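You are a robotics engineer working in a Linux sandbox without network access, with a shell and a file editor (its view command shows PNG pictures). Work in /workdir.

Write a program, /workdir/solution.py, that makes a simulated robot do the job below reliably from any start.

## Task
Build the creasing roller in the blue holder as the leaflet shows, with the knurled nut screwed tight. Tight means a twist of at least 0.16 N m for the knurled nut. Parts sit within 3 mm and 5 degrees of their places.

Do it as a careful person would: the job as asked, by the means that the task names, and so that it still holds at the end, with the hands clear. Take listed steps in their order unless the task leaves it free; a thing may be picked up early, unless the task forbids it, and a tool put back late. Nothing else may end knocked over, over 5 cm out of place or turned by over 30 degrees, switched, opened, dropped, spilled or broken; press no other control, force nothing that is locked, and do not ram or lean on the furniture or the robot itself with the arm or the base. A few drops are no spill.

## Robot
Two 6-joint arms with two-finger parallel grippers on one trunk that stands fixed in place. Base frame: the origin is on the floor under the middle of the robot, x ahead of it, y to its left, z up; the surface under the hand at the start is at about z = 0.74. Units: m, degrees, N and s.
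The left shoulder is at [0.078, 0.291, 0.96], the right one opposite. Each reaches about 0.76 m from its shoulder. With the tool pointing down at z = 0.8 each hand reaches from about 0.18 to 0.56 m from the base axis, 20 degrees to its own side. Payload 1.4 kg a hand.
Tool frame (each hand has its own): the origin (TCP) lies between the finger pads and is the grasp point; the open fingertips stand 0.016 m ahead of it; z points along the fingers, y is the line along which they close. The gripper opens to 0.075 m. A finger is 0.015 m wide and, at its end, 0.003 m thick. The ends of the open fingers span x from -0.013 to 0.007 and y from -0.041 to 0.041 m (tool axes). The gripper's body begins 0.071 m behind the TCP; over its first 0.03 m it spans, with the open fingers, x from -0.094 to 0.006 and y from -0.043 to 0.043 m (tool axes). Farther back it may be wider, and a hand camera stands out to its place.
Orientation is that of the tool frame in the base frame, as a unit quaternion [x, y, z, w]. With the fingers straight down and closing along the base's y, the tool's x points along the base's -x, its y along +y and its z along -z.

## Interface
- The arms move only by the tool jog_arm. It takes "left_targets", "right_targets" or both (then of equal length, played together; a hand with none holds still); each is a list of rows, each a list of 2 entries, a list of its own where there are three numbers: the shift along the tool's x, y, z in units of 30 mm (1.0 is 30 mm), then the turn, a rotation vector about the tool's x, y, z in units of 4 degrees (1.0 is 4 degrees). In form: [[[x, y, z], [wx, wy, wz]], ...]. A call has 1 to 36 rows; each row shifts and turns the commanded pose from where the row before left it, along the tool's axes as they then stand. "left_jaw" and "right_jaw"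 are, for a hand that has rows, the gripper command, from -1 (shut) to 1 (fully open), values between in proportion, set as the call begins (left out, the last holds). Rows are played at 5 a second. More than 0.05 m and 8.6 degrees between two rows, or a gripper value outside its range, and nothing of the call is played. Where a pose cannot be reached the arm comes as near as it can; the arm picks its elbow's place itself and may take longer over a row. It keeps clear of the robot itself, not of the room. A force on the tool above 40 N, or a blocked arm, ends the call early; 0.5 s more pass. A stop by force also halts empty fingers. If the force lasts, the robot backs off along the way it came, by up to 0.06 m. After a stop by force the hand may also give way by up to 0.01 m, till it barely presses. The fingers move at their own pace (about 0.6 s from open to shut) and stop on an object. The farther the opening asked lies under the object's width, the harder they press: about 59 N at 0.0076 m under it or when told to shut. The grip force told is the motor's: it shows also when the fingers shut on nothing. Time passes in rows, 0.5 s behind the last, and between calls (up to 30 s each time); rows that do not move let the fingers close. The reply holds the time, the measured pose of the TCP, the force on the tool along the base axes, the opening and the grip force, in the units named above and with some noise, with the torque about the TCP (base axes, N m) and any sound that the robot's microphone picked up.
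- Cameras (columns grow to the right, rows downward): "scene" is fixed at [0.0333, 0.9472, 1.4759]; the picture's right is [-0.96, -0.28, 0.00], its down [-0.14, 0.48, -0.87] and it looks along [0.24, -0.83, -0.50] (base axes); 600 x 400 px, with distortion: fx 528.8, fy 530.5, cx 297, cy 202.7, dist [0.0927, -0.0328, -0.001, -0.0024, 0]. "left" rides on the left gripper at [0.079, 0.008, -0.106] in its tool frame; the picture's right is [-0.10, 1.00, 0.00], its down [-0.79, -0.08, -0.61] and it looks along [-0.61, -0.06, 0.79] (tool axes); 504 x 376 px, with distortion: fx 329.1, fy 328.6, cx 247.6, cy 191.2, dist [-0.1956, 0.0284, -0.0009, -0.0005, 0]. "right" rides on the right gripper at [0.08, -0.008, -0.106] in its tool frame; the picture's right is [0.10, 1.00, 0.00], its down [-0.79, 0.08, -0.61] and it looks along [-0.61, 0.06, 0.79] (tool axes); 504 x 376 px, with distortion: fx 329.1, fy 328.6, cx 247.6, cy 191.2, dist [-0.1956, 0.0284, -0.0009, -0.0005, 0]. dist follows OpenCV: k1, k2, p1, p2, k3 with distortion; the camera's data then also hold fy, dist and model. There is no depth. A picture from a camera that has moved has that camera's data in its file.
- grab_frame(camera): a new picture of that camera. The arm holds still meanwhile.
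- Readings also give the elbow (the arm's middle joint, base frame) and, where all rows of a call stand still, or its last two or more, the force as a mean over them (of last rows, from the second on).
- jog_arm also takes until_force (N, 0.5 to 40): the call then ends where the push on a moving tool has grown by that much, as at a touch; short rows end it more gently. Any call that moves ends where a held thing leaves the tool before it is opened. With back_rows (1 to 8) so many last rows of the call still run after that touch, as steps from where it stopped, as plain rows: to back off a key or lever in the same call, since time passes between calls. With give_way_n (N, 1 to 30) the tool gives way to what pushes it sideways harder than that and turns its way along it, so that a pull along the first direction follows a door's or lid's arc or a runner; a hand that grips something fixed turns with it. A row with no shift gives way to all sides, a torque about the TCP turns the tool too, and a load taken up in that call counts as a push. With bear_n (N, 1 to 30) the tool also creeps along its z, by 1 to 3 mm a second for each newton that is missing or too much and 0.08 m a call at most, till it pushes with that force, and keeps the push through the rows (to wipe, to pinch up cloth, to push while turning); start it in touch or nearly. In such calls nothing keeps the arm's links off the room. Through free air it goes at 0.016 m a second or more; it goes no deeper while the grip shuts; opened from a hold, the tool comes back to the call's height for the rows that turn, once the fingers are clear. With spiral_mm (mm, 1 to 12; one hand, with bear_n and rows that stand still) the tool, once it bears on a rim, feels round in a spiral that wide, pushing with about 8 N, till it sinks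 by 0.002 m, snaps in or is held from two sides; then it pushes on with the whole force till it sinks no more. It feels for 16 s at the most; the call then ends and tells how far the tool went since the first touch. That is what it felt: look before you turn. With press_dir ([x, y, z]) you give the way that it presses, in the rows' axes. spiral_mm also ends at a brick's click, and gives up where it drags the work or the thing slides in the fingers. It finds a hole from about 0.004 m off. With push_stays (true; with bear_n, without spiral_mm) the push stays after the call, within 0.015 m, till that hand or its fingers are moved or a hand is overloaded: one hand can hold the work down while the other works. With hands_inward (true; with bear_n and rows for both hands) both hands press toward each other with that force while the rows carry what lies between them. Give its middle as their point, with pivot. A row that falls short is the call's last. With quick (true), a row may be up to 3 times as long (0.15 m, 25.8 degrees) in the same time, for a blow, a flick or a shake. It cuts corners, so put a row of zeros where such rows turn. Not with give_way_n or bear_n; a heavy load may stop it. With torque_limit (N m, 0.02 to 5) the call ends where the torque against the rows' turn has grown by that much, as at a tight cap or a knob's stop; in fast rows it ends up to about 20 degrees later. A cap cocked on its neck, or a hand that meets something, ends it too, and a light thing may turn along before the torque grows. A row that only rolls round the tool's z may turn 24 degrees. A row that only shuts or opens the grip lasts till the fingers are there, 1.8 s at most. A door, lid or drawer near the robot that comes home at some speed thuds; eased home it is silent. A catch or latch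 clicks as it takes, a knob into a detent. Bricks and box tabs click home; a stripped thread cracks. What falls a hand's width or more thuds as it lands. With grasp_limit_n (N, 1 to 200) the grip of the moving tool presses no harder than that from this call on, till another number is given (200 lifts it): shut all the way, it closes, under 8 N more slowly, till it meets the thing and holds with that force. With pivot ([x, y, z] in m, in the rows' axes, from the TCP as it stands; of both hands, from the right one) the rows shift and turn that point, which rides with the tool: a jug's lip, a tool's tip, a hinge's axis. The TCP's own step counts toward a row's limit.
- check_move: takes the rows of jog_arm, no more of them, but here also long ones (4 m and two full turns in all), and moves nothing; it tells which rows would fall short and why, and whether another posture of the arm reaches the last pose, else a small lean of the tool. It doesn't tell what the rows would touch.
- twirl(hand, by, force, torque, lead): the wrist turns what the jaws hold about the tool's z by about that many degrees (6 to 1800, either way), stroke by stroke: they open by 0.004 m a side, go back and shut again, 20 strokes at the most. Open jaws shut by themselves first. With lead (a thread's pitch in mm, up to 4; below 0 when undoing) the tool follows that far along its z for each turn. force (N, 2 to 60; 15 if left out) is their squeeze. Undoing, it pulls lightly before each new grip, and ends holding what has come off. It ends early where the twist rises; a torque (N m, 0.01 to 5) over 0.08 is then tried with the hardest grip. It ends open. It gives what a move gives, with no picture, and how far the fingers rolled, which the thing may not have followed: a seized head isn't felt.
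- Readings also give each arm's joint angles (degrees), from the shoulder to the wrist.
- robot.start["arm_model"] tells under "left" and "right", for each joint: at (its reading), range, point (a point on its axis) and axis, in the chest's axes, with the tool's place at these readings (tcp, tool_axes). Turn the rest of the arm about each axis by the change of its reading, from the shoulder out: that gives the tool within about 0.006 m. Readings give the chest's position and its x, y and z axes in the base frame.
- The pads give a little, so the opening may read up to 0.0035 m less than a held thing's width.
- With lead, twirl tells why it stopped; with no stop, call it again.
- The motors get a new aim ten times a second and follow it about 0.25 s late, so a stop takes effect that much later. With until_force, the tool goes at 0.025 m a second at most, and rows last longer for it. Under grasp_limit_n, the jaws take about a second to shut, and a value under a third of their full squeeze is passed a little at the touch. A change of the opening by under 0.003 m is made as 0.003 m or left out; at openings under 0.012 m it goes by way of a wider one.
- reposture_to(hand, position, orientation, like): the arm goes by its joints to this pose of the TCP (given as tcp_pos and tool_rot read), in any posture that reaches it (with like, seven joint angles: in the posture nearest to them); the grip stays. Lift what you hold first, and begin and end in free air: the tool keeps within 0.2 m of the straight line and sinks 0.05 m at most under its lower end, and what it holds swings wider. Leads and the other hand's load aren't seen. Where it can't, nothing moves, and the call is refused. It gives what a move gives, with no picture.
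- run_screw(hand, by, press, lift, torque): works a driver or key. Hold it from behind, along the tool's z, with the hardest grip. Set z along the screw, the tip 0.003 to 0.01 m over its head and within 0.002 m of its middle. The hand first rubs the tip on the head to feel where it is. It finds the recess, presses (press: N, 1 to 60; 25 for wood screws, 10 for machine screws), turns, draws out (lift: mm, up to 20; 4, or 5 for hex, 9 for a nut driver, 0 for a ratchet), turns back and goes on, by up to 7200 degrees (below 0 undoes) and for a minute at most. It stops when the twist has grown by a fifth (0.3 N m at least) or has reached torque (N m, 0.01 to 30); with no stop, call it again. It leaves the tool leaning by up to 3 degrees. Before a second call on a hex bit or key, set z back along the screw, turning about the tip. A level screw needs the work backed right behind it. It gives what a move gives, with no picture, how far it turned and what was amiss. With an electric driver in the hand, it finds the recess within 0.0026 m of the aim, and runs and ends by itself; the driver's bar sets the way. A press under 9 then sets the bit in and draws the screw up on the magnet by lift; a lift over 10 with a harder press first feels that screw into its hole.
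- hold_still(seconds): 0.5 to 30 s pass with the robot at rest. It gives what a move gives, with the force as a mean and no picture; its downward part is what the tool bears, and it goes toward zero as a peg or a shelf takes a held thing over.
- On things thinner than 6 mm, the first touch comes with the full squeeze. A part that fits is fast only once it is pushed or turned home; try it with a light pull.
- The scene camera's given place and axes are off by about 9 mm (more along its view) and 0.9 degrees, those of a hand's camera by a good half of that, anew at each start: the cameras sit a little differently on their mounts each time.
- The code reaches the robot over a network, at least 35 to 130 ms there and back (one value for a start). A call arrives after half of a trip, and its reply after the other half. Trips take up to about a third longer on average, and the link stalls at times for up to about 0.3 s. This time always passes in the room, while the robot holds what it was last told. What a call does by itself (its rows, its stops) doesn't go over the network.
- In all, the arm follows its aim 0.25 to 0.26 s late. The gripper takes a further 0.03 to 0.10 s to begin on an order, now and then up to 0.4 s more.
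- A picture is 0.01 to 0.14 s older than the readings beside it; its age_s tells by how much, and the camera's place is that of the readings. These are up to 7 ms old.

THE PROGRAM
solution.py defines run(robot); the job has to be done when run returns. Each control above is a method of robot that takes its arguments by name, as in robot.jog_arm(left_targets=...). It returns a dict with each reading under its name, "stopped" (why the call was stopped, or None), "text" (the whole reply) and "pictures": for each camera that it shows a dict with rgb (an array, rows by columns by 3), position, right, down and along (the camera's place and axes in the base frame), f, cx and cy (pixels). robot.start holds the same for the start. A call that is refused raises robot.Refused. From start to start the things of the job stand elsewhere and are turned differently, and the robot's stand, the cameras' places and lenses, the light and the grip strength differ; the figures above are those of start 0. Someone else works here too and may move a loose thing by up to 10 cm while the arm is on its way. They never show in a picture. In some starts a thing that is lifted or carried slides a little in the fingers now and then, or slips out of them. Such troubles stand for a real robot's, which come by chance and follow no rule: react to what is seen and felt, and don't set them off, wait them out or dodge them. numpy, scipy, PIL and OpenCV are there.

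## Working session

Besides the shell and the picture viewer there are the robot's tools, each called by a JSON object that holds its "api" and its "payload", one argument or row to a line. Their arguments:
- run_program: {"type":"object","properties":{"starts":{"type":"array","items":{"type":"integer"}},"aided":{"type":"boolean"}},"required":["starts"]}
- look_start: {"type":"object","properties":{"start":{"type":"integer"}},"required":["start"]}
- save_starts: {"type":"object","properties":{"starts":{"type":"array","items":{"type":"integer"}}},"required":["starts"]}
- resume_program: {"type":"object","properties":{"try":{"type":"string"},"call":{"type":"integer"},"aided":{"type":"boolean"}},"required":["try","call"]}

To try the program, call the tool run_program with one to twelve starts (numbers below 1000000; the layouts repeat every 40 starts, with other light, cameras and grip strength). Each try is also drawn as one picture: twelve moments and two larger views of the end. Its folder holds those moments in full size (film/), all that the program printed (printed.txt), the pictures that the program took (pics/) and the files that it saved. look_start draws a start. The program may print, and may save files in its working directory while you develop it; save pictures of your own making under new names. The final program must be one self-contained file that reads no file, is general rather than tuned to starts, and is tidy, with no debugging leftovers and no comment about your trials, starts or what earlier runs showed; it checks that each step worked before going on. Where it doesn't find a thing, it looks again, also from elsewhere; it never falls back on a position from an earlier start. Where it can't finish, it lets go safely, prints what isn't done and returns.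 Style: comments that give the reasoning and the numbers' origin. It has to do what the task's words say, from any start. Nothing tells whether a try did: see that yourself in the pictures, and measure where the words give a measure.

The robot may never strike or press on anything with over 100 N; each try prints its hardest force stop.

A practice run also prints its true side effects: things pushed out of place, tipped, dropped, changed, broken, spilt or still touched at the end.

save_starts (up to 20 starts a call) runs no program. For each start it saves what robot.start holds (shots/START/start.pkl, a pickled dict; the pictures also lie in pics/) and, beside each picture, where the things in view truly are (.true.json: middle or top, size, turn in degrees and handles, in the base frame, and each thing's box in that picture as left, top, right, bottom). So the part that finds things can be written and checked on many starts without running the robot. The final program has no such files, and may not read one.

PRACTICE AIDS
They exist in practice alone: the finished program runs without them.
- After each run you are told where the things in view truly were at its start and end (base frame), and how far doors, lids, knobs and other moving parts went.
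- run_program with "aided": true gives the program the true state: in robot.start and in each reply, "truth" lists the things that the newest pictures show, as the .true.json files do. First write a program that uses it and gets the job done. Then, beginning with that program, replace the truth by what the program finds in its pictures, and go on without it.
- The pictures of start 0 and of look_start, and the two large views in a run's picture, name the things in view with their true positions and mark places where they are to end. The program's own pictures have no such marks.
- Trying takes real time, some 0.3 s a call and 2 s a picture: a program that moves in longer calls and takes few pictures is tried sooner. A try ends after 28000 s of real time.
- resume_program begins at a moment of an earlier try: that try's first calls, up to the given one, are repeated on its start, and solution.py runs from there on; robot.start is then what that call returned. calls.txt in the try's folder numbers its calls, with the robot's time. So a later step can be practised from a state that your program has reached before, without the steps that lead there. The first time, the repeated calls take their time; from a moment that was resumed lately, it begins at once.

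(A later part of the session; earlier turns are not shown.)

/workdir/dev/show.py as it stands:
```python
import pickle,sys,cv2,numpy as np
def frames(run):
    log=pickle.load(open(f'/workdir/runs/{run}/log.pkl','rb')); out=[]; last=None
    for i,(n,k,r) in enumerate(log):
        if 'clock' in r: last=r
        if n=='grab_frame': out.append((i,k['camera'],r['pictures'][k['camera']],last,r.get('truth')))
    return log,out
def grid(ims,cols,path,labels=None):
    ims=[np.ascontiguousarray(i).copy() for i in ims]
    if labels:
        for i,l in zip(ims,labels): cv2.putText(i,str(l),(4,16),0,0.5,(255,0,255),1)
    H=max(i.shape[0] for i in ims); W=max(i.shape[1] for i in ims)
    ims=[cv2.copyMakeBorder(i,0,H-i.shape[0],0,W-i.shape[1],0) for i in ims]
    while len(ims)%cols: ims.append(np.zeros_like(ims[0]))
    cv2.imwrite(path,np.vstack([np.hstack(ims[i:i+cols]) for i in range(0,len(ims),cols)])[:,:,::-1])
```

View /workdir/v/a.png

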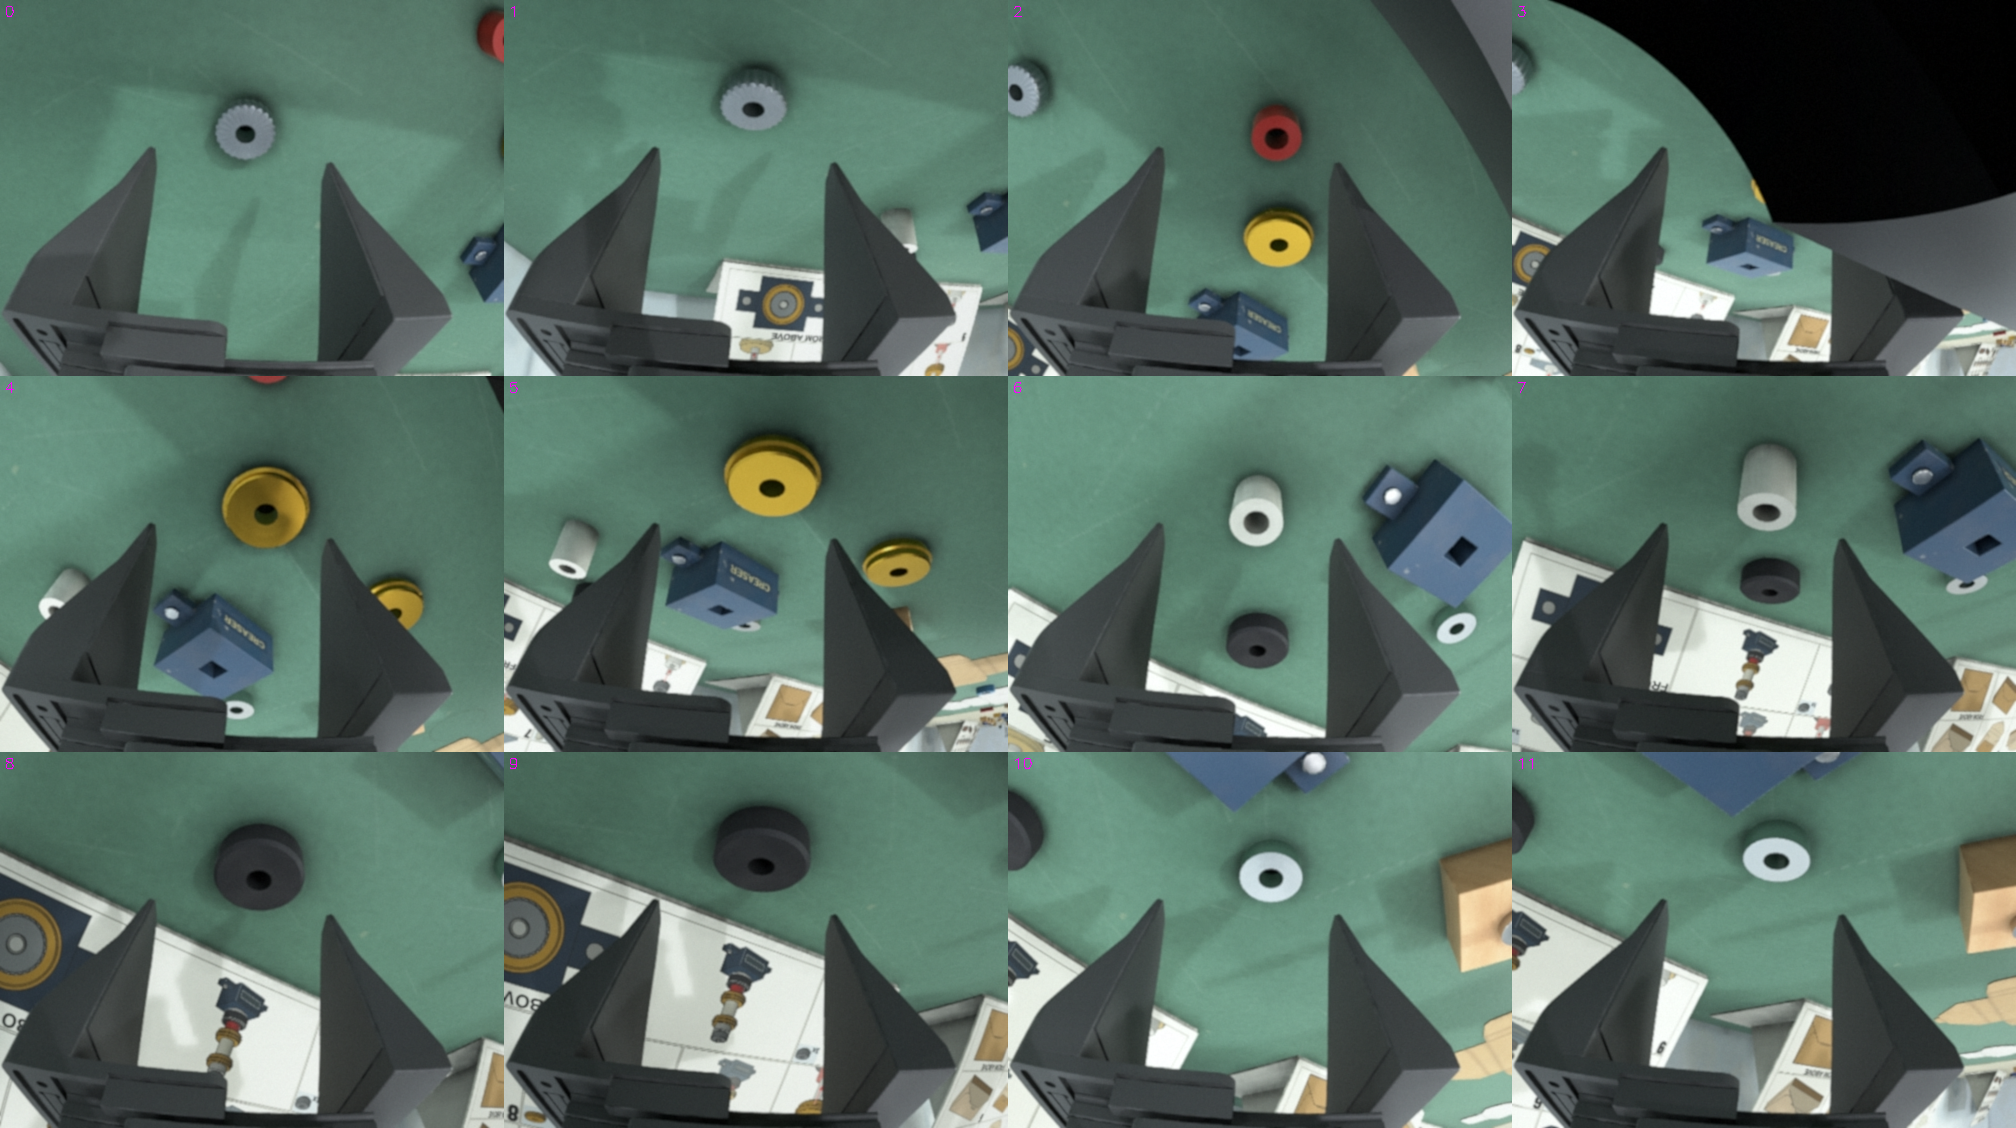

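```bash
cd /workdir/dev; python3 -c "
from show import *
log,fr=frames('006_start8')
grid([f[2]['rgb'] for f in fr][12:],4,'/workdir/v/b.png',labels=range(12,24))
"; cat holder0.py; python3 -c "
import json,glob
for f in sorted(glob.glob('/workdir/shots/8/pics/*.true.json'))[:1]: print(open(f).read()[:2500])"
```

```text
from calib2 import *
from scipy.optimize import least_squares
run='005_start5'
tops,F=prep(run); I=np.eye(6); r=np.radians
basis=lambda f:np.hstack([I,np.diag(f['tau']),np.diag(f['dir'])])
x,Z=fit2(tops,F,basis,[0.03]*6+[0.002]*3+[0.02]*3+[0.003]*6,r([0.06]*6),verbose=False)
cams=[]
for f,z in zip(F,Z):
    o=0 if f['h']=='left' else 24
    cams.append(posed(f,basis(f)@x[o:o+18]+z,x[o+18:o+24]))
pickle.dump(cams,open('cams5.pkl','wb'))
# median rectified images at several heights around the holder
ims=[]
for z in (0.746,0.752,0.765,0.77,0.774,0.778):
    st=[]
    for c in cams[:36]+cams[42:78]:
        im,ok,P=plan(c,c.rgb.astype(np.float32),z,(0.325,0.445,-0.06,0.06),0.00025); im[~ok]=np.nan; st.append(im)
    ims.append(np.nanmedian(st,axis=0).clip(0,127).astype(np.uint8)*2)
grid(ims,3,'/workdir/v/a.png',(0.746,0.752,0.765,0.77,0.774,0.778))
{"time_s": 0.0, "things": [{"name": "steel spindle", "centre": [0.343, 0.122, 0.824], "size": [0.026, 0.026, 0.153], "yaw": -107.0, "tilt": 0, "foot_top_z": [0.748, 0.901], "box": [272, 75, 314, 162]}, {"name": "feed wheel", "centre": [0.524, -0.101, 0.749], "size": [0.046, 0.046, 0.018], "yaw": 37.0, "tilt": 0, "foot_top_z": [0.74, 0.758], "box": [94, 204, 129, 236]}, {"name": "short spacer", "centre": [0.234, -0.164, 0.748], "size": [0.026, 0.026, 0.016], "yaw": -80.0, "tilt": 0, "foot_top_z": [0.74, 0.756], "box": [-14, -13, 21, 19]}, {"name": "creasing wheel", "centre": [0.288, -0.105, 0.747], "size": [0.048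, 0.048, 0.014], "yaw": -173.0, "tilt": 0, "foot_top_z": [0.74, 0.754], "box": [34, 13, 85, 68]}, {"name": "long spacer", "centre": [0.428, -0.153, 0.756], "size": [0.026, 0.026, 0.032], "yaw": -128.0, "tilt": 0, "foot_top_z": [0.74, 0.772], "box": [37, 147, 68, 180]}, {"name": "creasing wheel", "centre": [0.273, 0.009, 0.747], "size": [0.048, 0.048, 0.014], "yaw": -93.0, "tilt": 0, "foot_top_z": [0.74, 0.754], "box": [137, -13, 191, 41]}, {"name": "steel collar", "centre": [0.439, 0.024, 0.746], "size": [0.032, 0.032, 0.012], "yaw": -156.0, "tilt": 0, "foot_top_z": [0.74, 0.752], "box": [182, 149, 210, 178]}, {"name": "knurled nut", "centre": [0.315, -0.29, 0.747], "size": [0.031, 0.031, 0.015], "yaw": 112.0, "tilt": 0, "foot_top_z": [0.74, 0.755]}, {"name": "spindle block", "centre": [0.343, 0.122, 0.755], "size": [0.07, 0.07, 0.03], "yaw": -107.0, "tilt": 0, "foot_top_z": [0.74, 0.77], "box": [241, 37, 335, 128]}, {"name": "gusset envelope right flap", "centre": [0.349, 0.331, 0.741], "handles": [[0.349, 0.318, 0.741]], "moves": "turns", "axis": [-1.0, 0.0, 0.0], "pivot": [0.349, 0.35, 0.741], "now": -0.0, "shut_open": [90.0, 0.0], "box": [431, 38, 497, 139]}, {"name": "gusset envelope right gusset", "centre": [0.349, 0.36, 0.741], "moves": "turns", "axis": [-1.0, 0.0, 0.0], "pivot": [0.349, 0.37, 0.741], "now": -0.0, "shut_open": [90.0, 0.0], "box": [454, 42, 511, 140]}, {"name": "leaflet", "centre": [0.702, -0.095, 0.873], "size": [0.42, 0.193, 0.265], "yaw": -96.0, "tilt": 0, "foot_top_z": [0.74, 1.005], "box": [-30, 240, 276, 421]}, {"name": "gusset envelope", "centre": [0.349, 0.45, 0.741], "size": [0.16, 0.115, 0.002], "yaw": -90.0, "tilt": 0, "foot_top_z": [0.74, 0.741], "box": [465, 42, 529, 143]}, {"name": "gusset envelope bottom gusset", "centre": [0.281, 0.45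, 0.741], "moves": "turns", "axis": [0.0, 1.0, 0.0], "pivot": [0.292, 0.45, 0.
```

View /workdir/v/b.png

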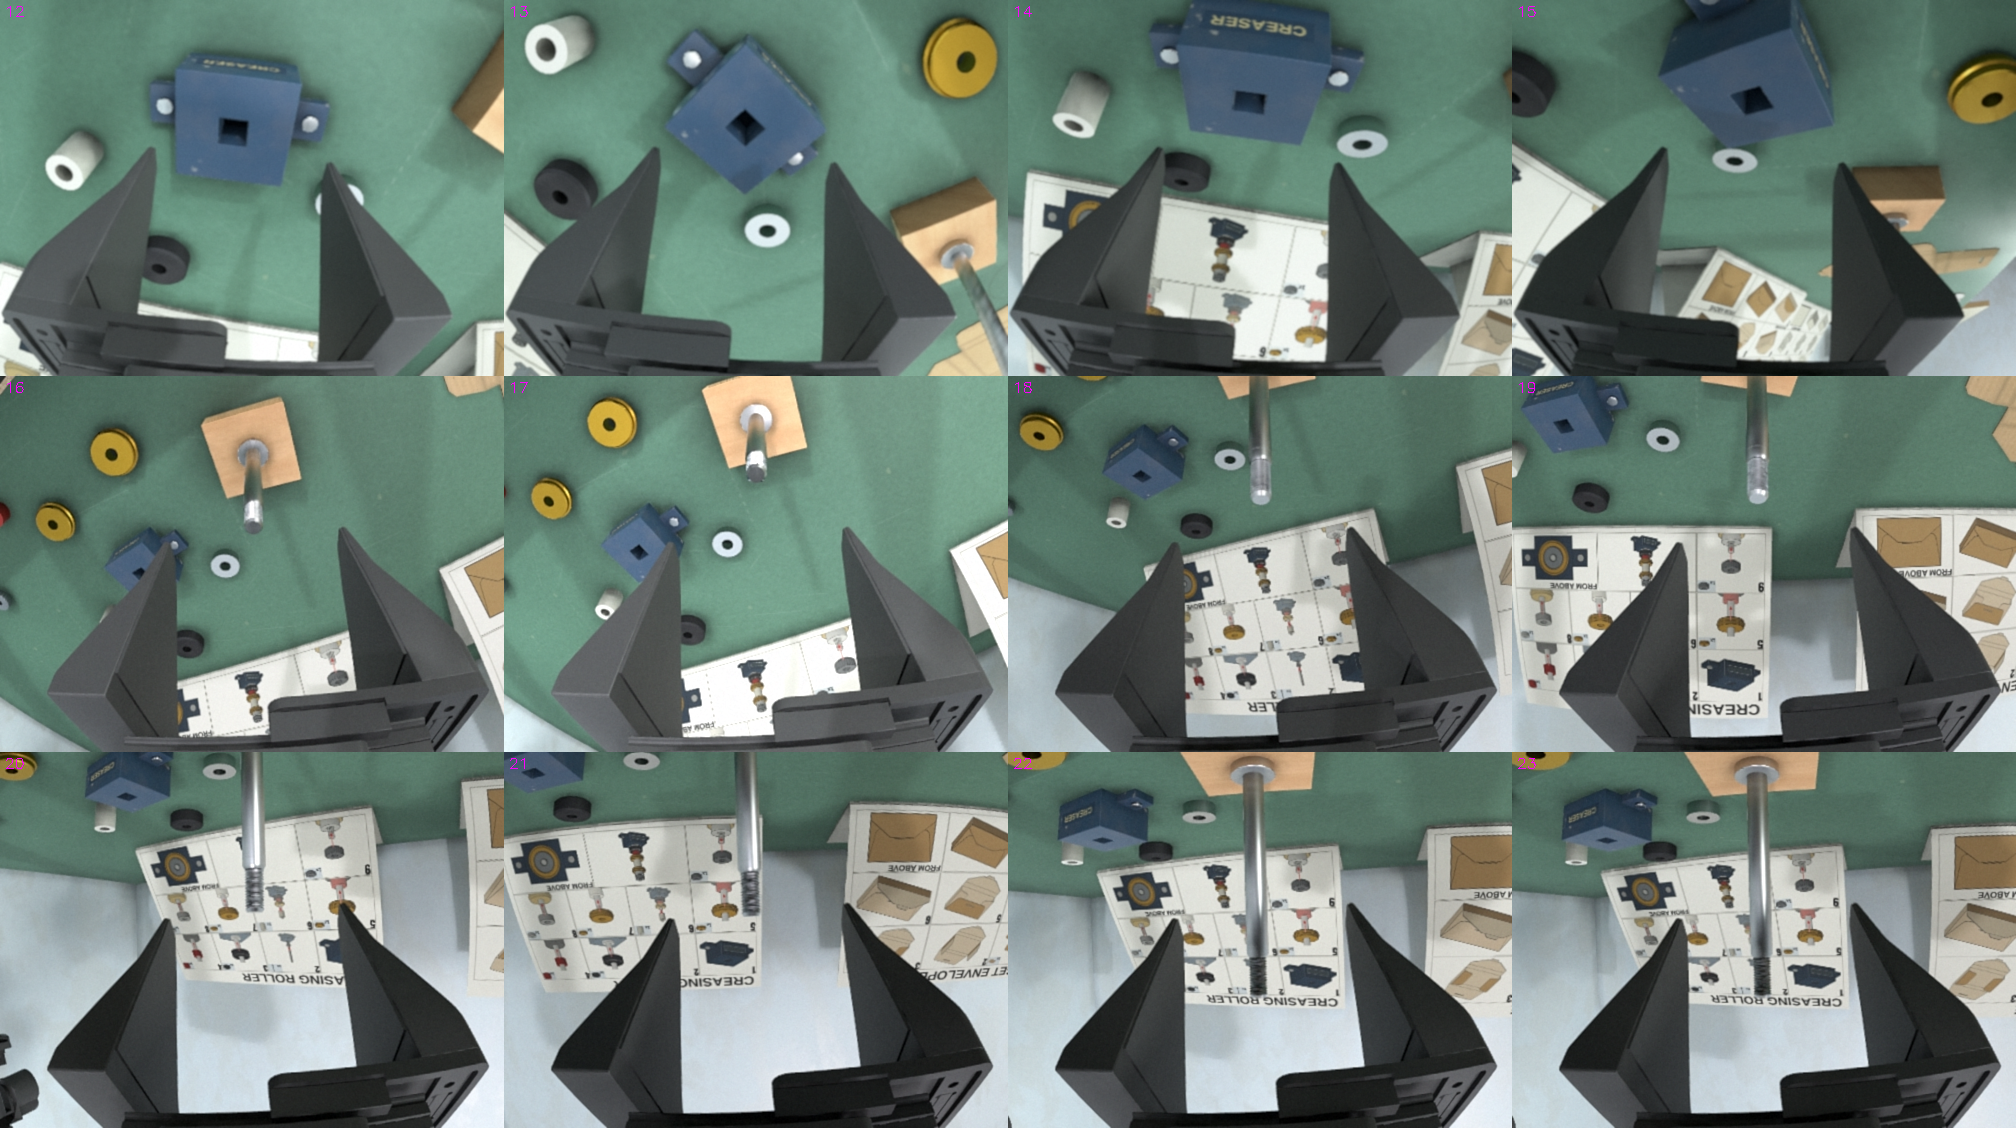

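```bash
cd /workdir; cat runs/007_start5/printed.txt | head -70; cat runs/007_start5/calls.txt | head -8
```

```text
arrive cmd [0. 0. 0.] got [-0.5 -0.1  1.5] rot [-0.4  -0.07 -0.4 ] F [-1.9, -1.2, -0.2] [-0.02, 0.0, -0.06] 5.1
hold cmd [0. 0. 0.] got [-0.5 -0.2  1.6] rot [-0.35 -0.18 -0.52] F [-0.8, -0.9, -1.0] [-0.01, 0.0, 0.01] 6.7
hold cmd [0. 0. 0.] got [-0.4 -0.2  1.6] rot [-0.35 -0.18 -0.52] F [-1.1, -0.8, -0.8] [-0.01, 0.0, -0.06] 8.3
0 1 [-0.5  -0.63  1.5 ] rot [-0.36  0.14 -0.51] F [-1.3  -0.02 -0.1 ] [31.5, 24.7, 0.0, 85.4, 50.0, 90.5, 0.4]
0 2 [ 1.21 -0.51  1.1 ] rot [-0.39  0.03 -0.52] F [-2.63 -0.85  0.  ] [31.5, 25.0, 0.0, 84.9, 50.1, 90.6, 0.4]
0 3 [ 1.21 -0.51  1.2 ] rot [-0.39  0.03 -0.52] F [-1.15 -0.35  0.5 ] [31.5, 25.0, 0.0, 84.9, 50.0, 90.6, 0.4]
0 4 [ 3.38 -0.42  0.9 ] rot [-0.33 -0.1  -0.4 ] F [-0.7   0.19 -0.3 ] [31.6, 25.4, 0.0, 84.5, 50.1, 90.6, 0.3]
0 5 [ 4.2  -0.22  1.7 ] rot [-0.33 -0.1  -0.4 ] F [-2.29  0.46 -0.5 ] [31.6, 25.5, 0.0, 84.1, 50.2, 90.6, 0.3]
0 6 [ 5.3  -0.54  1.7 ] rot [-0.36 -0.23 -0.37] F [-0.97 -0.82 -0.4 ] [31.5, 25.7, 0.0, 83.9, 50.2, 90.6, 0.3]
0 5 [5.3  0.04 2.  ] rot [-0.38 -0.23 -0.26] F [ 3.45 -0.11  0.7 ] [31.6, 25.7, 0.0, 83.9, 50.2, 90.6, 0.3]
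0 4 [ 5.18 -0.35  1.7 ] rot [-0.36 -0.23 -0.37] F [ 0.21  0.92 -0.2 ] [31.6, 25.7, 0.0, 83.9, 50.2, 90.6, 0.3]
0 3 [ 3.58 -0.66 -1.  ] rot [-0.38  0.14 -0.4 ] F [0.14 0.03 0.5 ] [31.5, 25.7, 0.0, 84.4, 50.0, 90.5, 0.3]
0 2 [ 3.25 -0.82 -1.  ] rot [-0.38  0.14 -0.4 ] F [5.13 0.73 1.4 ] [31.5, 25.6, 0.0, 84.5, 50.0, 90.5, 0.3]
0 1 [ 1.13 -0.46 -2.2 ] rot [-0.42  0.39 -0.41] F [ 1.2  -0.15  0.1 ] [31.5, 25.4, 0.0, 85.1, 49.9, 90.5, 0.3]
0 0 [-0.01 -1.17 -1.9 ] rot [-0.42  0.39 -0.41] F [ 1.69 -0.68  0.6 ] [31.5, 25.2, 0.0, 85.4, 49.8, 90.5, 0.3]
0 -1 [-0.9  -1.09 -2.5 ] rot [-0.42  0.39 -0.41] F [ 0.92 -0.21  0.1 ] [31.5, 25.0, 0.0, 85.8, 49.6, 90.5, 0.3]
0 -2 [-1.48 -0.5  -2.3 ] rot [-0.47  0.29 -0.31] F [ 2.39  0.65 -0.1 ] [31.6, 24.8, 0.0, 86.0, 49.5, 90.6, 0.3]
0 0 [-0.37 -0.6  -1.2 ] rot [-0.38  0.14 -0.4 ] F [-1.47  0.08 -0.7 ] [31.5, 24.9, 0.0, 85.7, 49.6, 90.5, 0.3]
1 1 [-0.22  0.02 -1.  ] rot [-0.5   0.18 -0.31] F [-0.72  0.55 -1.2 ] [31.6, 24.8, 0.0, 85.7, 49.6, 90.6, 0.3]
1 2 [-0.1   0.41 -1.1 ] rot [-0.5   0.18 -0.31] F [-0.17  0.69  0.2 ] [31.7, 24.8, 0.0, 85.7, 49.6, 90.6, 0.3]
1 3 [-0.27  1.1  -0.8 ] rot [-0.42  0.14 -0.16] F [ 0.59 -0.95  1.1 ] [31.8, 24.8, 0.0, 85.6, 49.6, 90.6, 0.3]
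1 4 [-0.26  2.27 -0.3 ] rot [-0.33  0.11 -0.03] F [-0.93 -0.95 -0.8 ] [31.9, 24.8, 0.0, 85.5, 49.7, 90.6, 0.4]
1 5 [-0.15  4.55 -0.3 ] rot [-0.33  0.11 -0.03] F [-1.53 -0.    0.1 ] [32.2, 24.8, 0.0, 85.5, 49.7, 90.6, 0.7]
1 6 [-0.12  4.41 -0.3 ] rot [-0.33  0.11 -0.03] F [-0.76 -0.47  0.8 ] [32.2, 24.8, 0.0, 85.5, 49.7, 90.6, 0.7]
1 5 [0.93 4.59 1.2 ] rot [-0.28 -0.14 -0.02] F [ 2.38 -0.52  0.6 ] [32.2, 24.8, 0.0, 85.2, 49.9, 90.6, 0.7]
1 4 [0.72 3.66 1.1 ] rot [-0.23 -0.03 -0.12] F [0.19 0.12 0.3 ] [32.1, 24.8, 0.0, 85.2, 49.9, 90.6, 0.6]
1 3 [0.79 2.45 1.1 ] rot [-0.32 -0.01 -0.25] F [-0.05  0.5   0.2 ] [31.9, 24.8, 0.0, 85.2, 49.9, 90.5, 0.6]
1 2 [0.72 2.14 1.2 ] rot [-0.32 -0.01 -0.25] F [2.37 1.01 0.8 ] [31.9, 24.8, 0.0, 85.2, 49.9, 90.5, 0.5]
1 1 [0.63 1.02 0.9 ] rot [-0.32 -0.01 -0.25] F [0.21 0.34 0.5 ] [31.7, 24.8, 0.0, 85.3, 49.9, 90.5, 0.4]
1 0 [0.24 0.2  0.9 ] rot [-0.32 -0.01 -0.25] F [ 1.36  0.11 -0.5 ] [31.6, 24.8, 0.0, 85.3, 49.9, 90.5, 0.3]
1 -1 [ 0.53 -0.67  0.8 ] rot [-0.32 -0.01 -0.25] F [ 0.78 -0.83  0.1 ] [31.5, 24.8, 0.0, 85.3, 49.9, 90.5, 0.2]
1 -2 [ 0.31 -2.18  0.7 ] rot [-0.32 -0.01 -0.25] F [0.74 0.83 0.3 ] [31.3, 24.8, 0.0, 85.3, 49.9, 90.4, 0.0]
1 0 [-0.46 -0.18 -0.3 ] rot [-0.55  0.17 -0.07] F [ 2.09 -0.81  1.2 ] [31.6, 24.8, 0.0, 85.5, 49.8, 90.5, 0.1]
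2 1 [-0.45 -0.55 -0.3 ] rot [-0.38  0.26 -0.18] F [ 0.35  0.37 -1.5 ] [31.5, 24.8, 0.0, 85.5, 49.9, 90.5, 0.1]
2 2 [-0.73 -0.61 -0.1 ] rot [-0.38  0.26 -0.18] F [-0.37  0.35 -1.1 ] [31.5, 24.8, 0.0, 85.4, 50.0, 90.5, 0.1]
2 3 [-1.17 -0.57  0.4 ] rot [-0.38  0.26 -0.18] F [-0.54 -1.08  0.  ] [31.5, 24.8, 0.0, 85.3, 50.2, 90.5, 0.1]
2 4 [-0.33 -0.15  2.9 ] rot [-0.41  0.25 -0.04] F [ 3.58 -0.66  1.7 ] [31.6, 24.8, 0.0, 84.9, 50.5, 90.5, 0.1]
2 5 [-0.54 -0.49  3.  ] rot [-0.38  0.26 -0.18] F [-0.02 -0.81 -2.4 ] [31.5, 24.8, 0.0, 84.8, 50.7, 90.5, 0.1]
2 6 [-0.57 -0.36  2.7 ] rot [-0.38  0.26 -0.18] F [-0.43  0.26 -0.2 ] [31.5, 24.8, 0.0, 84.8, 50.7, 90.5, 0.1]
2 5 [-0.57 -0.36  2.7 ] rot [-0.38  0.26 -0.18] F [-0.5  -0.63 -0.7 ] [31.5, 24.8, 0.0, 84.8, 50.7, 90.5, 0.1]
2 4 [-0.23 -0.56  2.9 ] rot [-0.39  0.25 -0.15] F [-0.33 -0.15 -0.4 ] [31.5, 24.8, 0.0, 84.8, 50.6, 90.5, 0.1]
2 3 [ 0.15 -0.91  3.  ] rot [-0.31  0.11 -0.14] F [2.47 0.01 1.9 ] [31.5, 24.8, 0.0, 84.8, 50.6, 90.5, 0.1]
2 2 [ 0.38 -1.29  2.3 ] rot [-0.34 -0.   -0.14] F [ 1.69 -0.68  1.  ] [31.4, 24.8, 0.0, 85.0, 50.3, 90.4, 0.1]
2 1 [ 0.42 -0.84  2.2 ] rot [-0.34 -0.   -0.14] F [0.6  0.22 0.1 ] [31.5, 24.8, 0.0, 84.9, 50.3, 90.5, 0.1]
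2 0 [-0.68 -1.11 -0.4 ] rot [-0.41  0.16 -0.19] F [1.46 0.28 0.5 ] [31.4, 24.8, 0.0, 85.5, 49.9, 90.5, 0.1]
2 -1 [-0.57 -0.94 -0.5 ] rot [-0.41  0.16 -0.19] F [-0.92  0.21 -0.3 ] [31.5, 24.8, 0.0, 85.5, 49.9, 90.5, 0.1]
2 -2 [ 0.32 -1.01 -0.3 ] rot [-0.34 -0.   -0.14] F [ 0.17 -0.1   0.4 ] [31.5, 24.8, 0.0, 85.5, 49.7, 90.5, 0.1]
2 0 [ 0.23 -0.96  0.  ] rot [-0.34 -0.   -0.14] F [ 1.23 -0.28  0.2 ] [31.5, 24.8, 0.0, 85.5, 49.7, 90.5, 0.1]
from [ 1.15 -5.35 19.24] [ 0.41 -2.01  2.3 ] rot [-0.34 -0.   -0.14] F [ 2.14 -0.14  2.6 ]
from [15.22 10.96  6.95] [-0.46  0.4  -1.3 ] rot [-0.33  0.37 -0.28] F [1.46 0.28 0.6 ]
from [ -3.21 -15.73 -11.93] [-1.45 -0.64 -2.7 ] rot [-0.08  0.16  0.02] F [-2.28  0.1  -1.3 ]
from [  2.48 -19.68   2.54] [-0.26 -0.43 -1.5 ] rot [-0.05  0.27  0.02] F [ 1.83 -0.07  0.8 ]
from [-7.21  2.13 18.53] [1.16 1.52 2.8 ] rot [ 0.03 -0.34 -0.08] F [-0.15  0.33  0.  ]
from [-17.54  -9.08  -3.17] [-0.71 -0.39  1.  ] rot [-0.06 -0.2   0.02] F [-1.37 -0.33  0.1 ]
from [ 11.11   5.89 -15.55] [ 1.45  0.64 -0.8 ] rot [-0.23 -0.03 -0.12] F [4.12 1.   0.5 ]
from [  7.74  12.54 -13.52] [ 1.22  0.08 -2.1 ] rot [-0.39  0.15 -0.3 ] F [ 2.33 -0.02  0.5 ]
from [-16.9   -1.81 -10.55] [-0.35 -0.96  0.6 ] rot [-0.4  -0.22 -0.15] F [-4.72 -0.05 -0.8 ]
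from [ -6.02   6.74 -17.84] [0.13 0.98 0.1 ] rot [-0.27 -0.26 -0.24] F [-1.56  0.13 -0.6 ]
from [-17.2   -0.56 -10.19] [-0.29  0.29  0.8 ] rot [-0.4  -0.22 -0.15] F [-4.11  0.75 -1.5 ]
from [ 8.07 12.48 13.38] [ 1.08  0.04 -2.8 ] rot [-0.41  0.51 -0.3 ] F [2.13 0.81 1.3 ]
1 0.8 s jog_arm
2 3.0 s jog_arm
3 5.1 s jog_arm
4 6.7 s hold_still
5 8.3 s hold_still
6 9.1 s jog_arm
7 10.0 s jog_arm
8 10.8 s jog_arm
```

```bash
cd /workdir/dev; python3 -c "
from show import *
from vis0 import *
from rig import pose
log,fr=frames('005_start8')
ims=[]
for k in (36,38,41,78,80,83):
    i,h,pic,r,_=fr[k]; print(h,r[h+'_opening'])
    im=(255*(pic['rgb']/255.)**0.6).astype(np.uint8)
    ims.append(im)
grid(ims,3,'/workdir/v/a.png')
"
```

```text
right 0.075
right 0.0379
right 0.0746
left 0.075
left 0.0379
left 0.075
```

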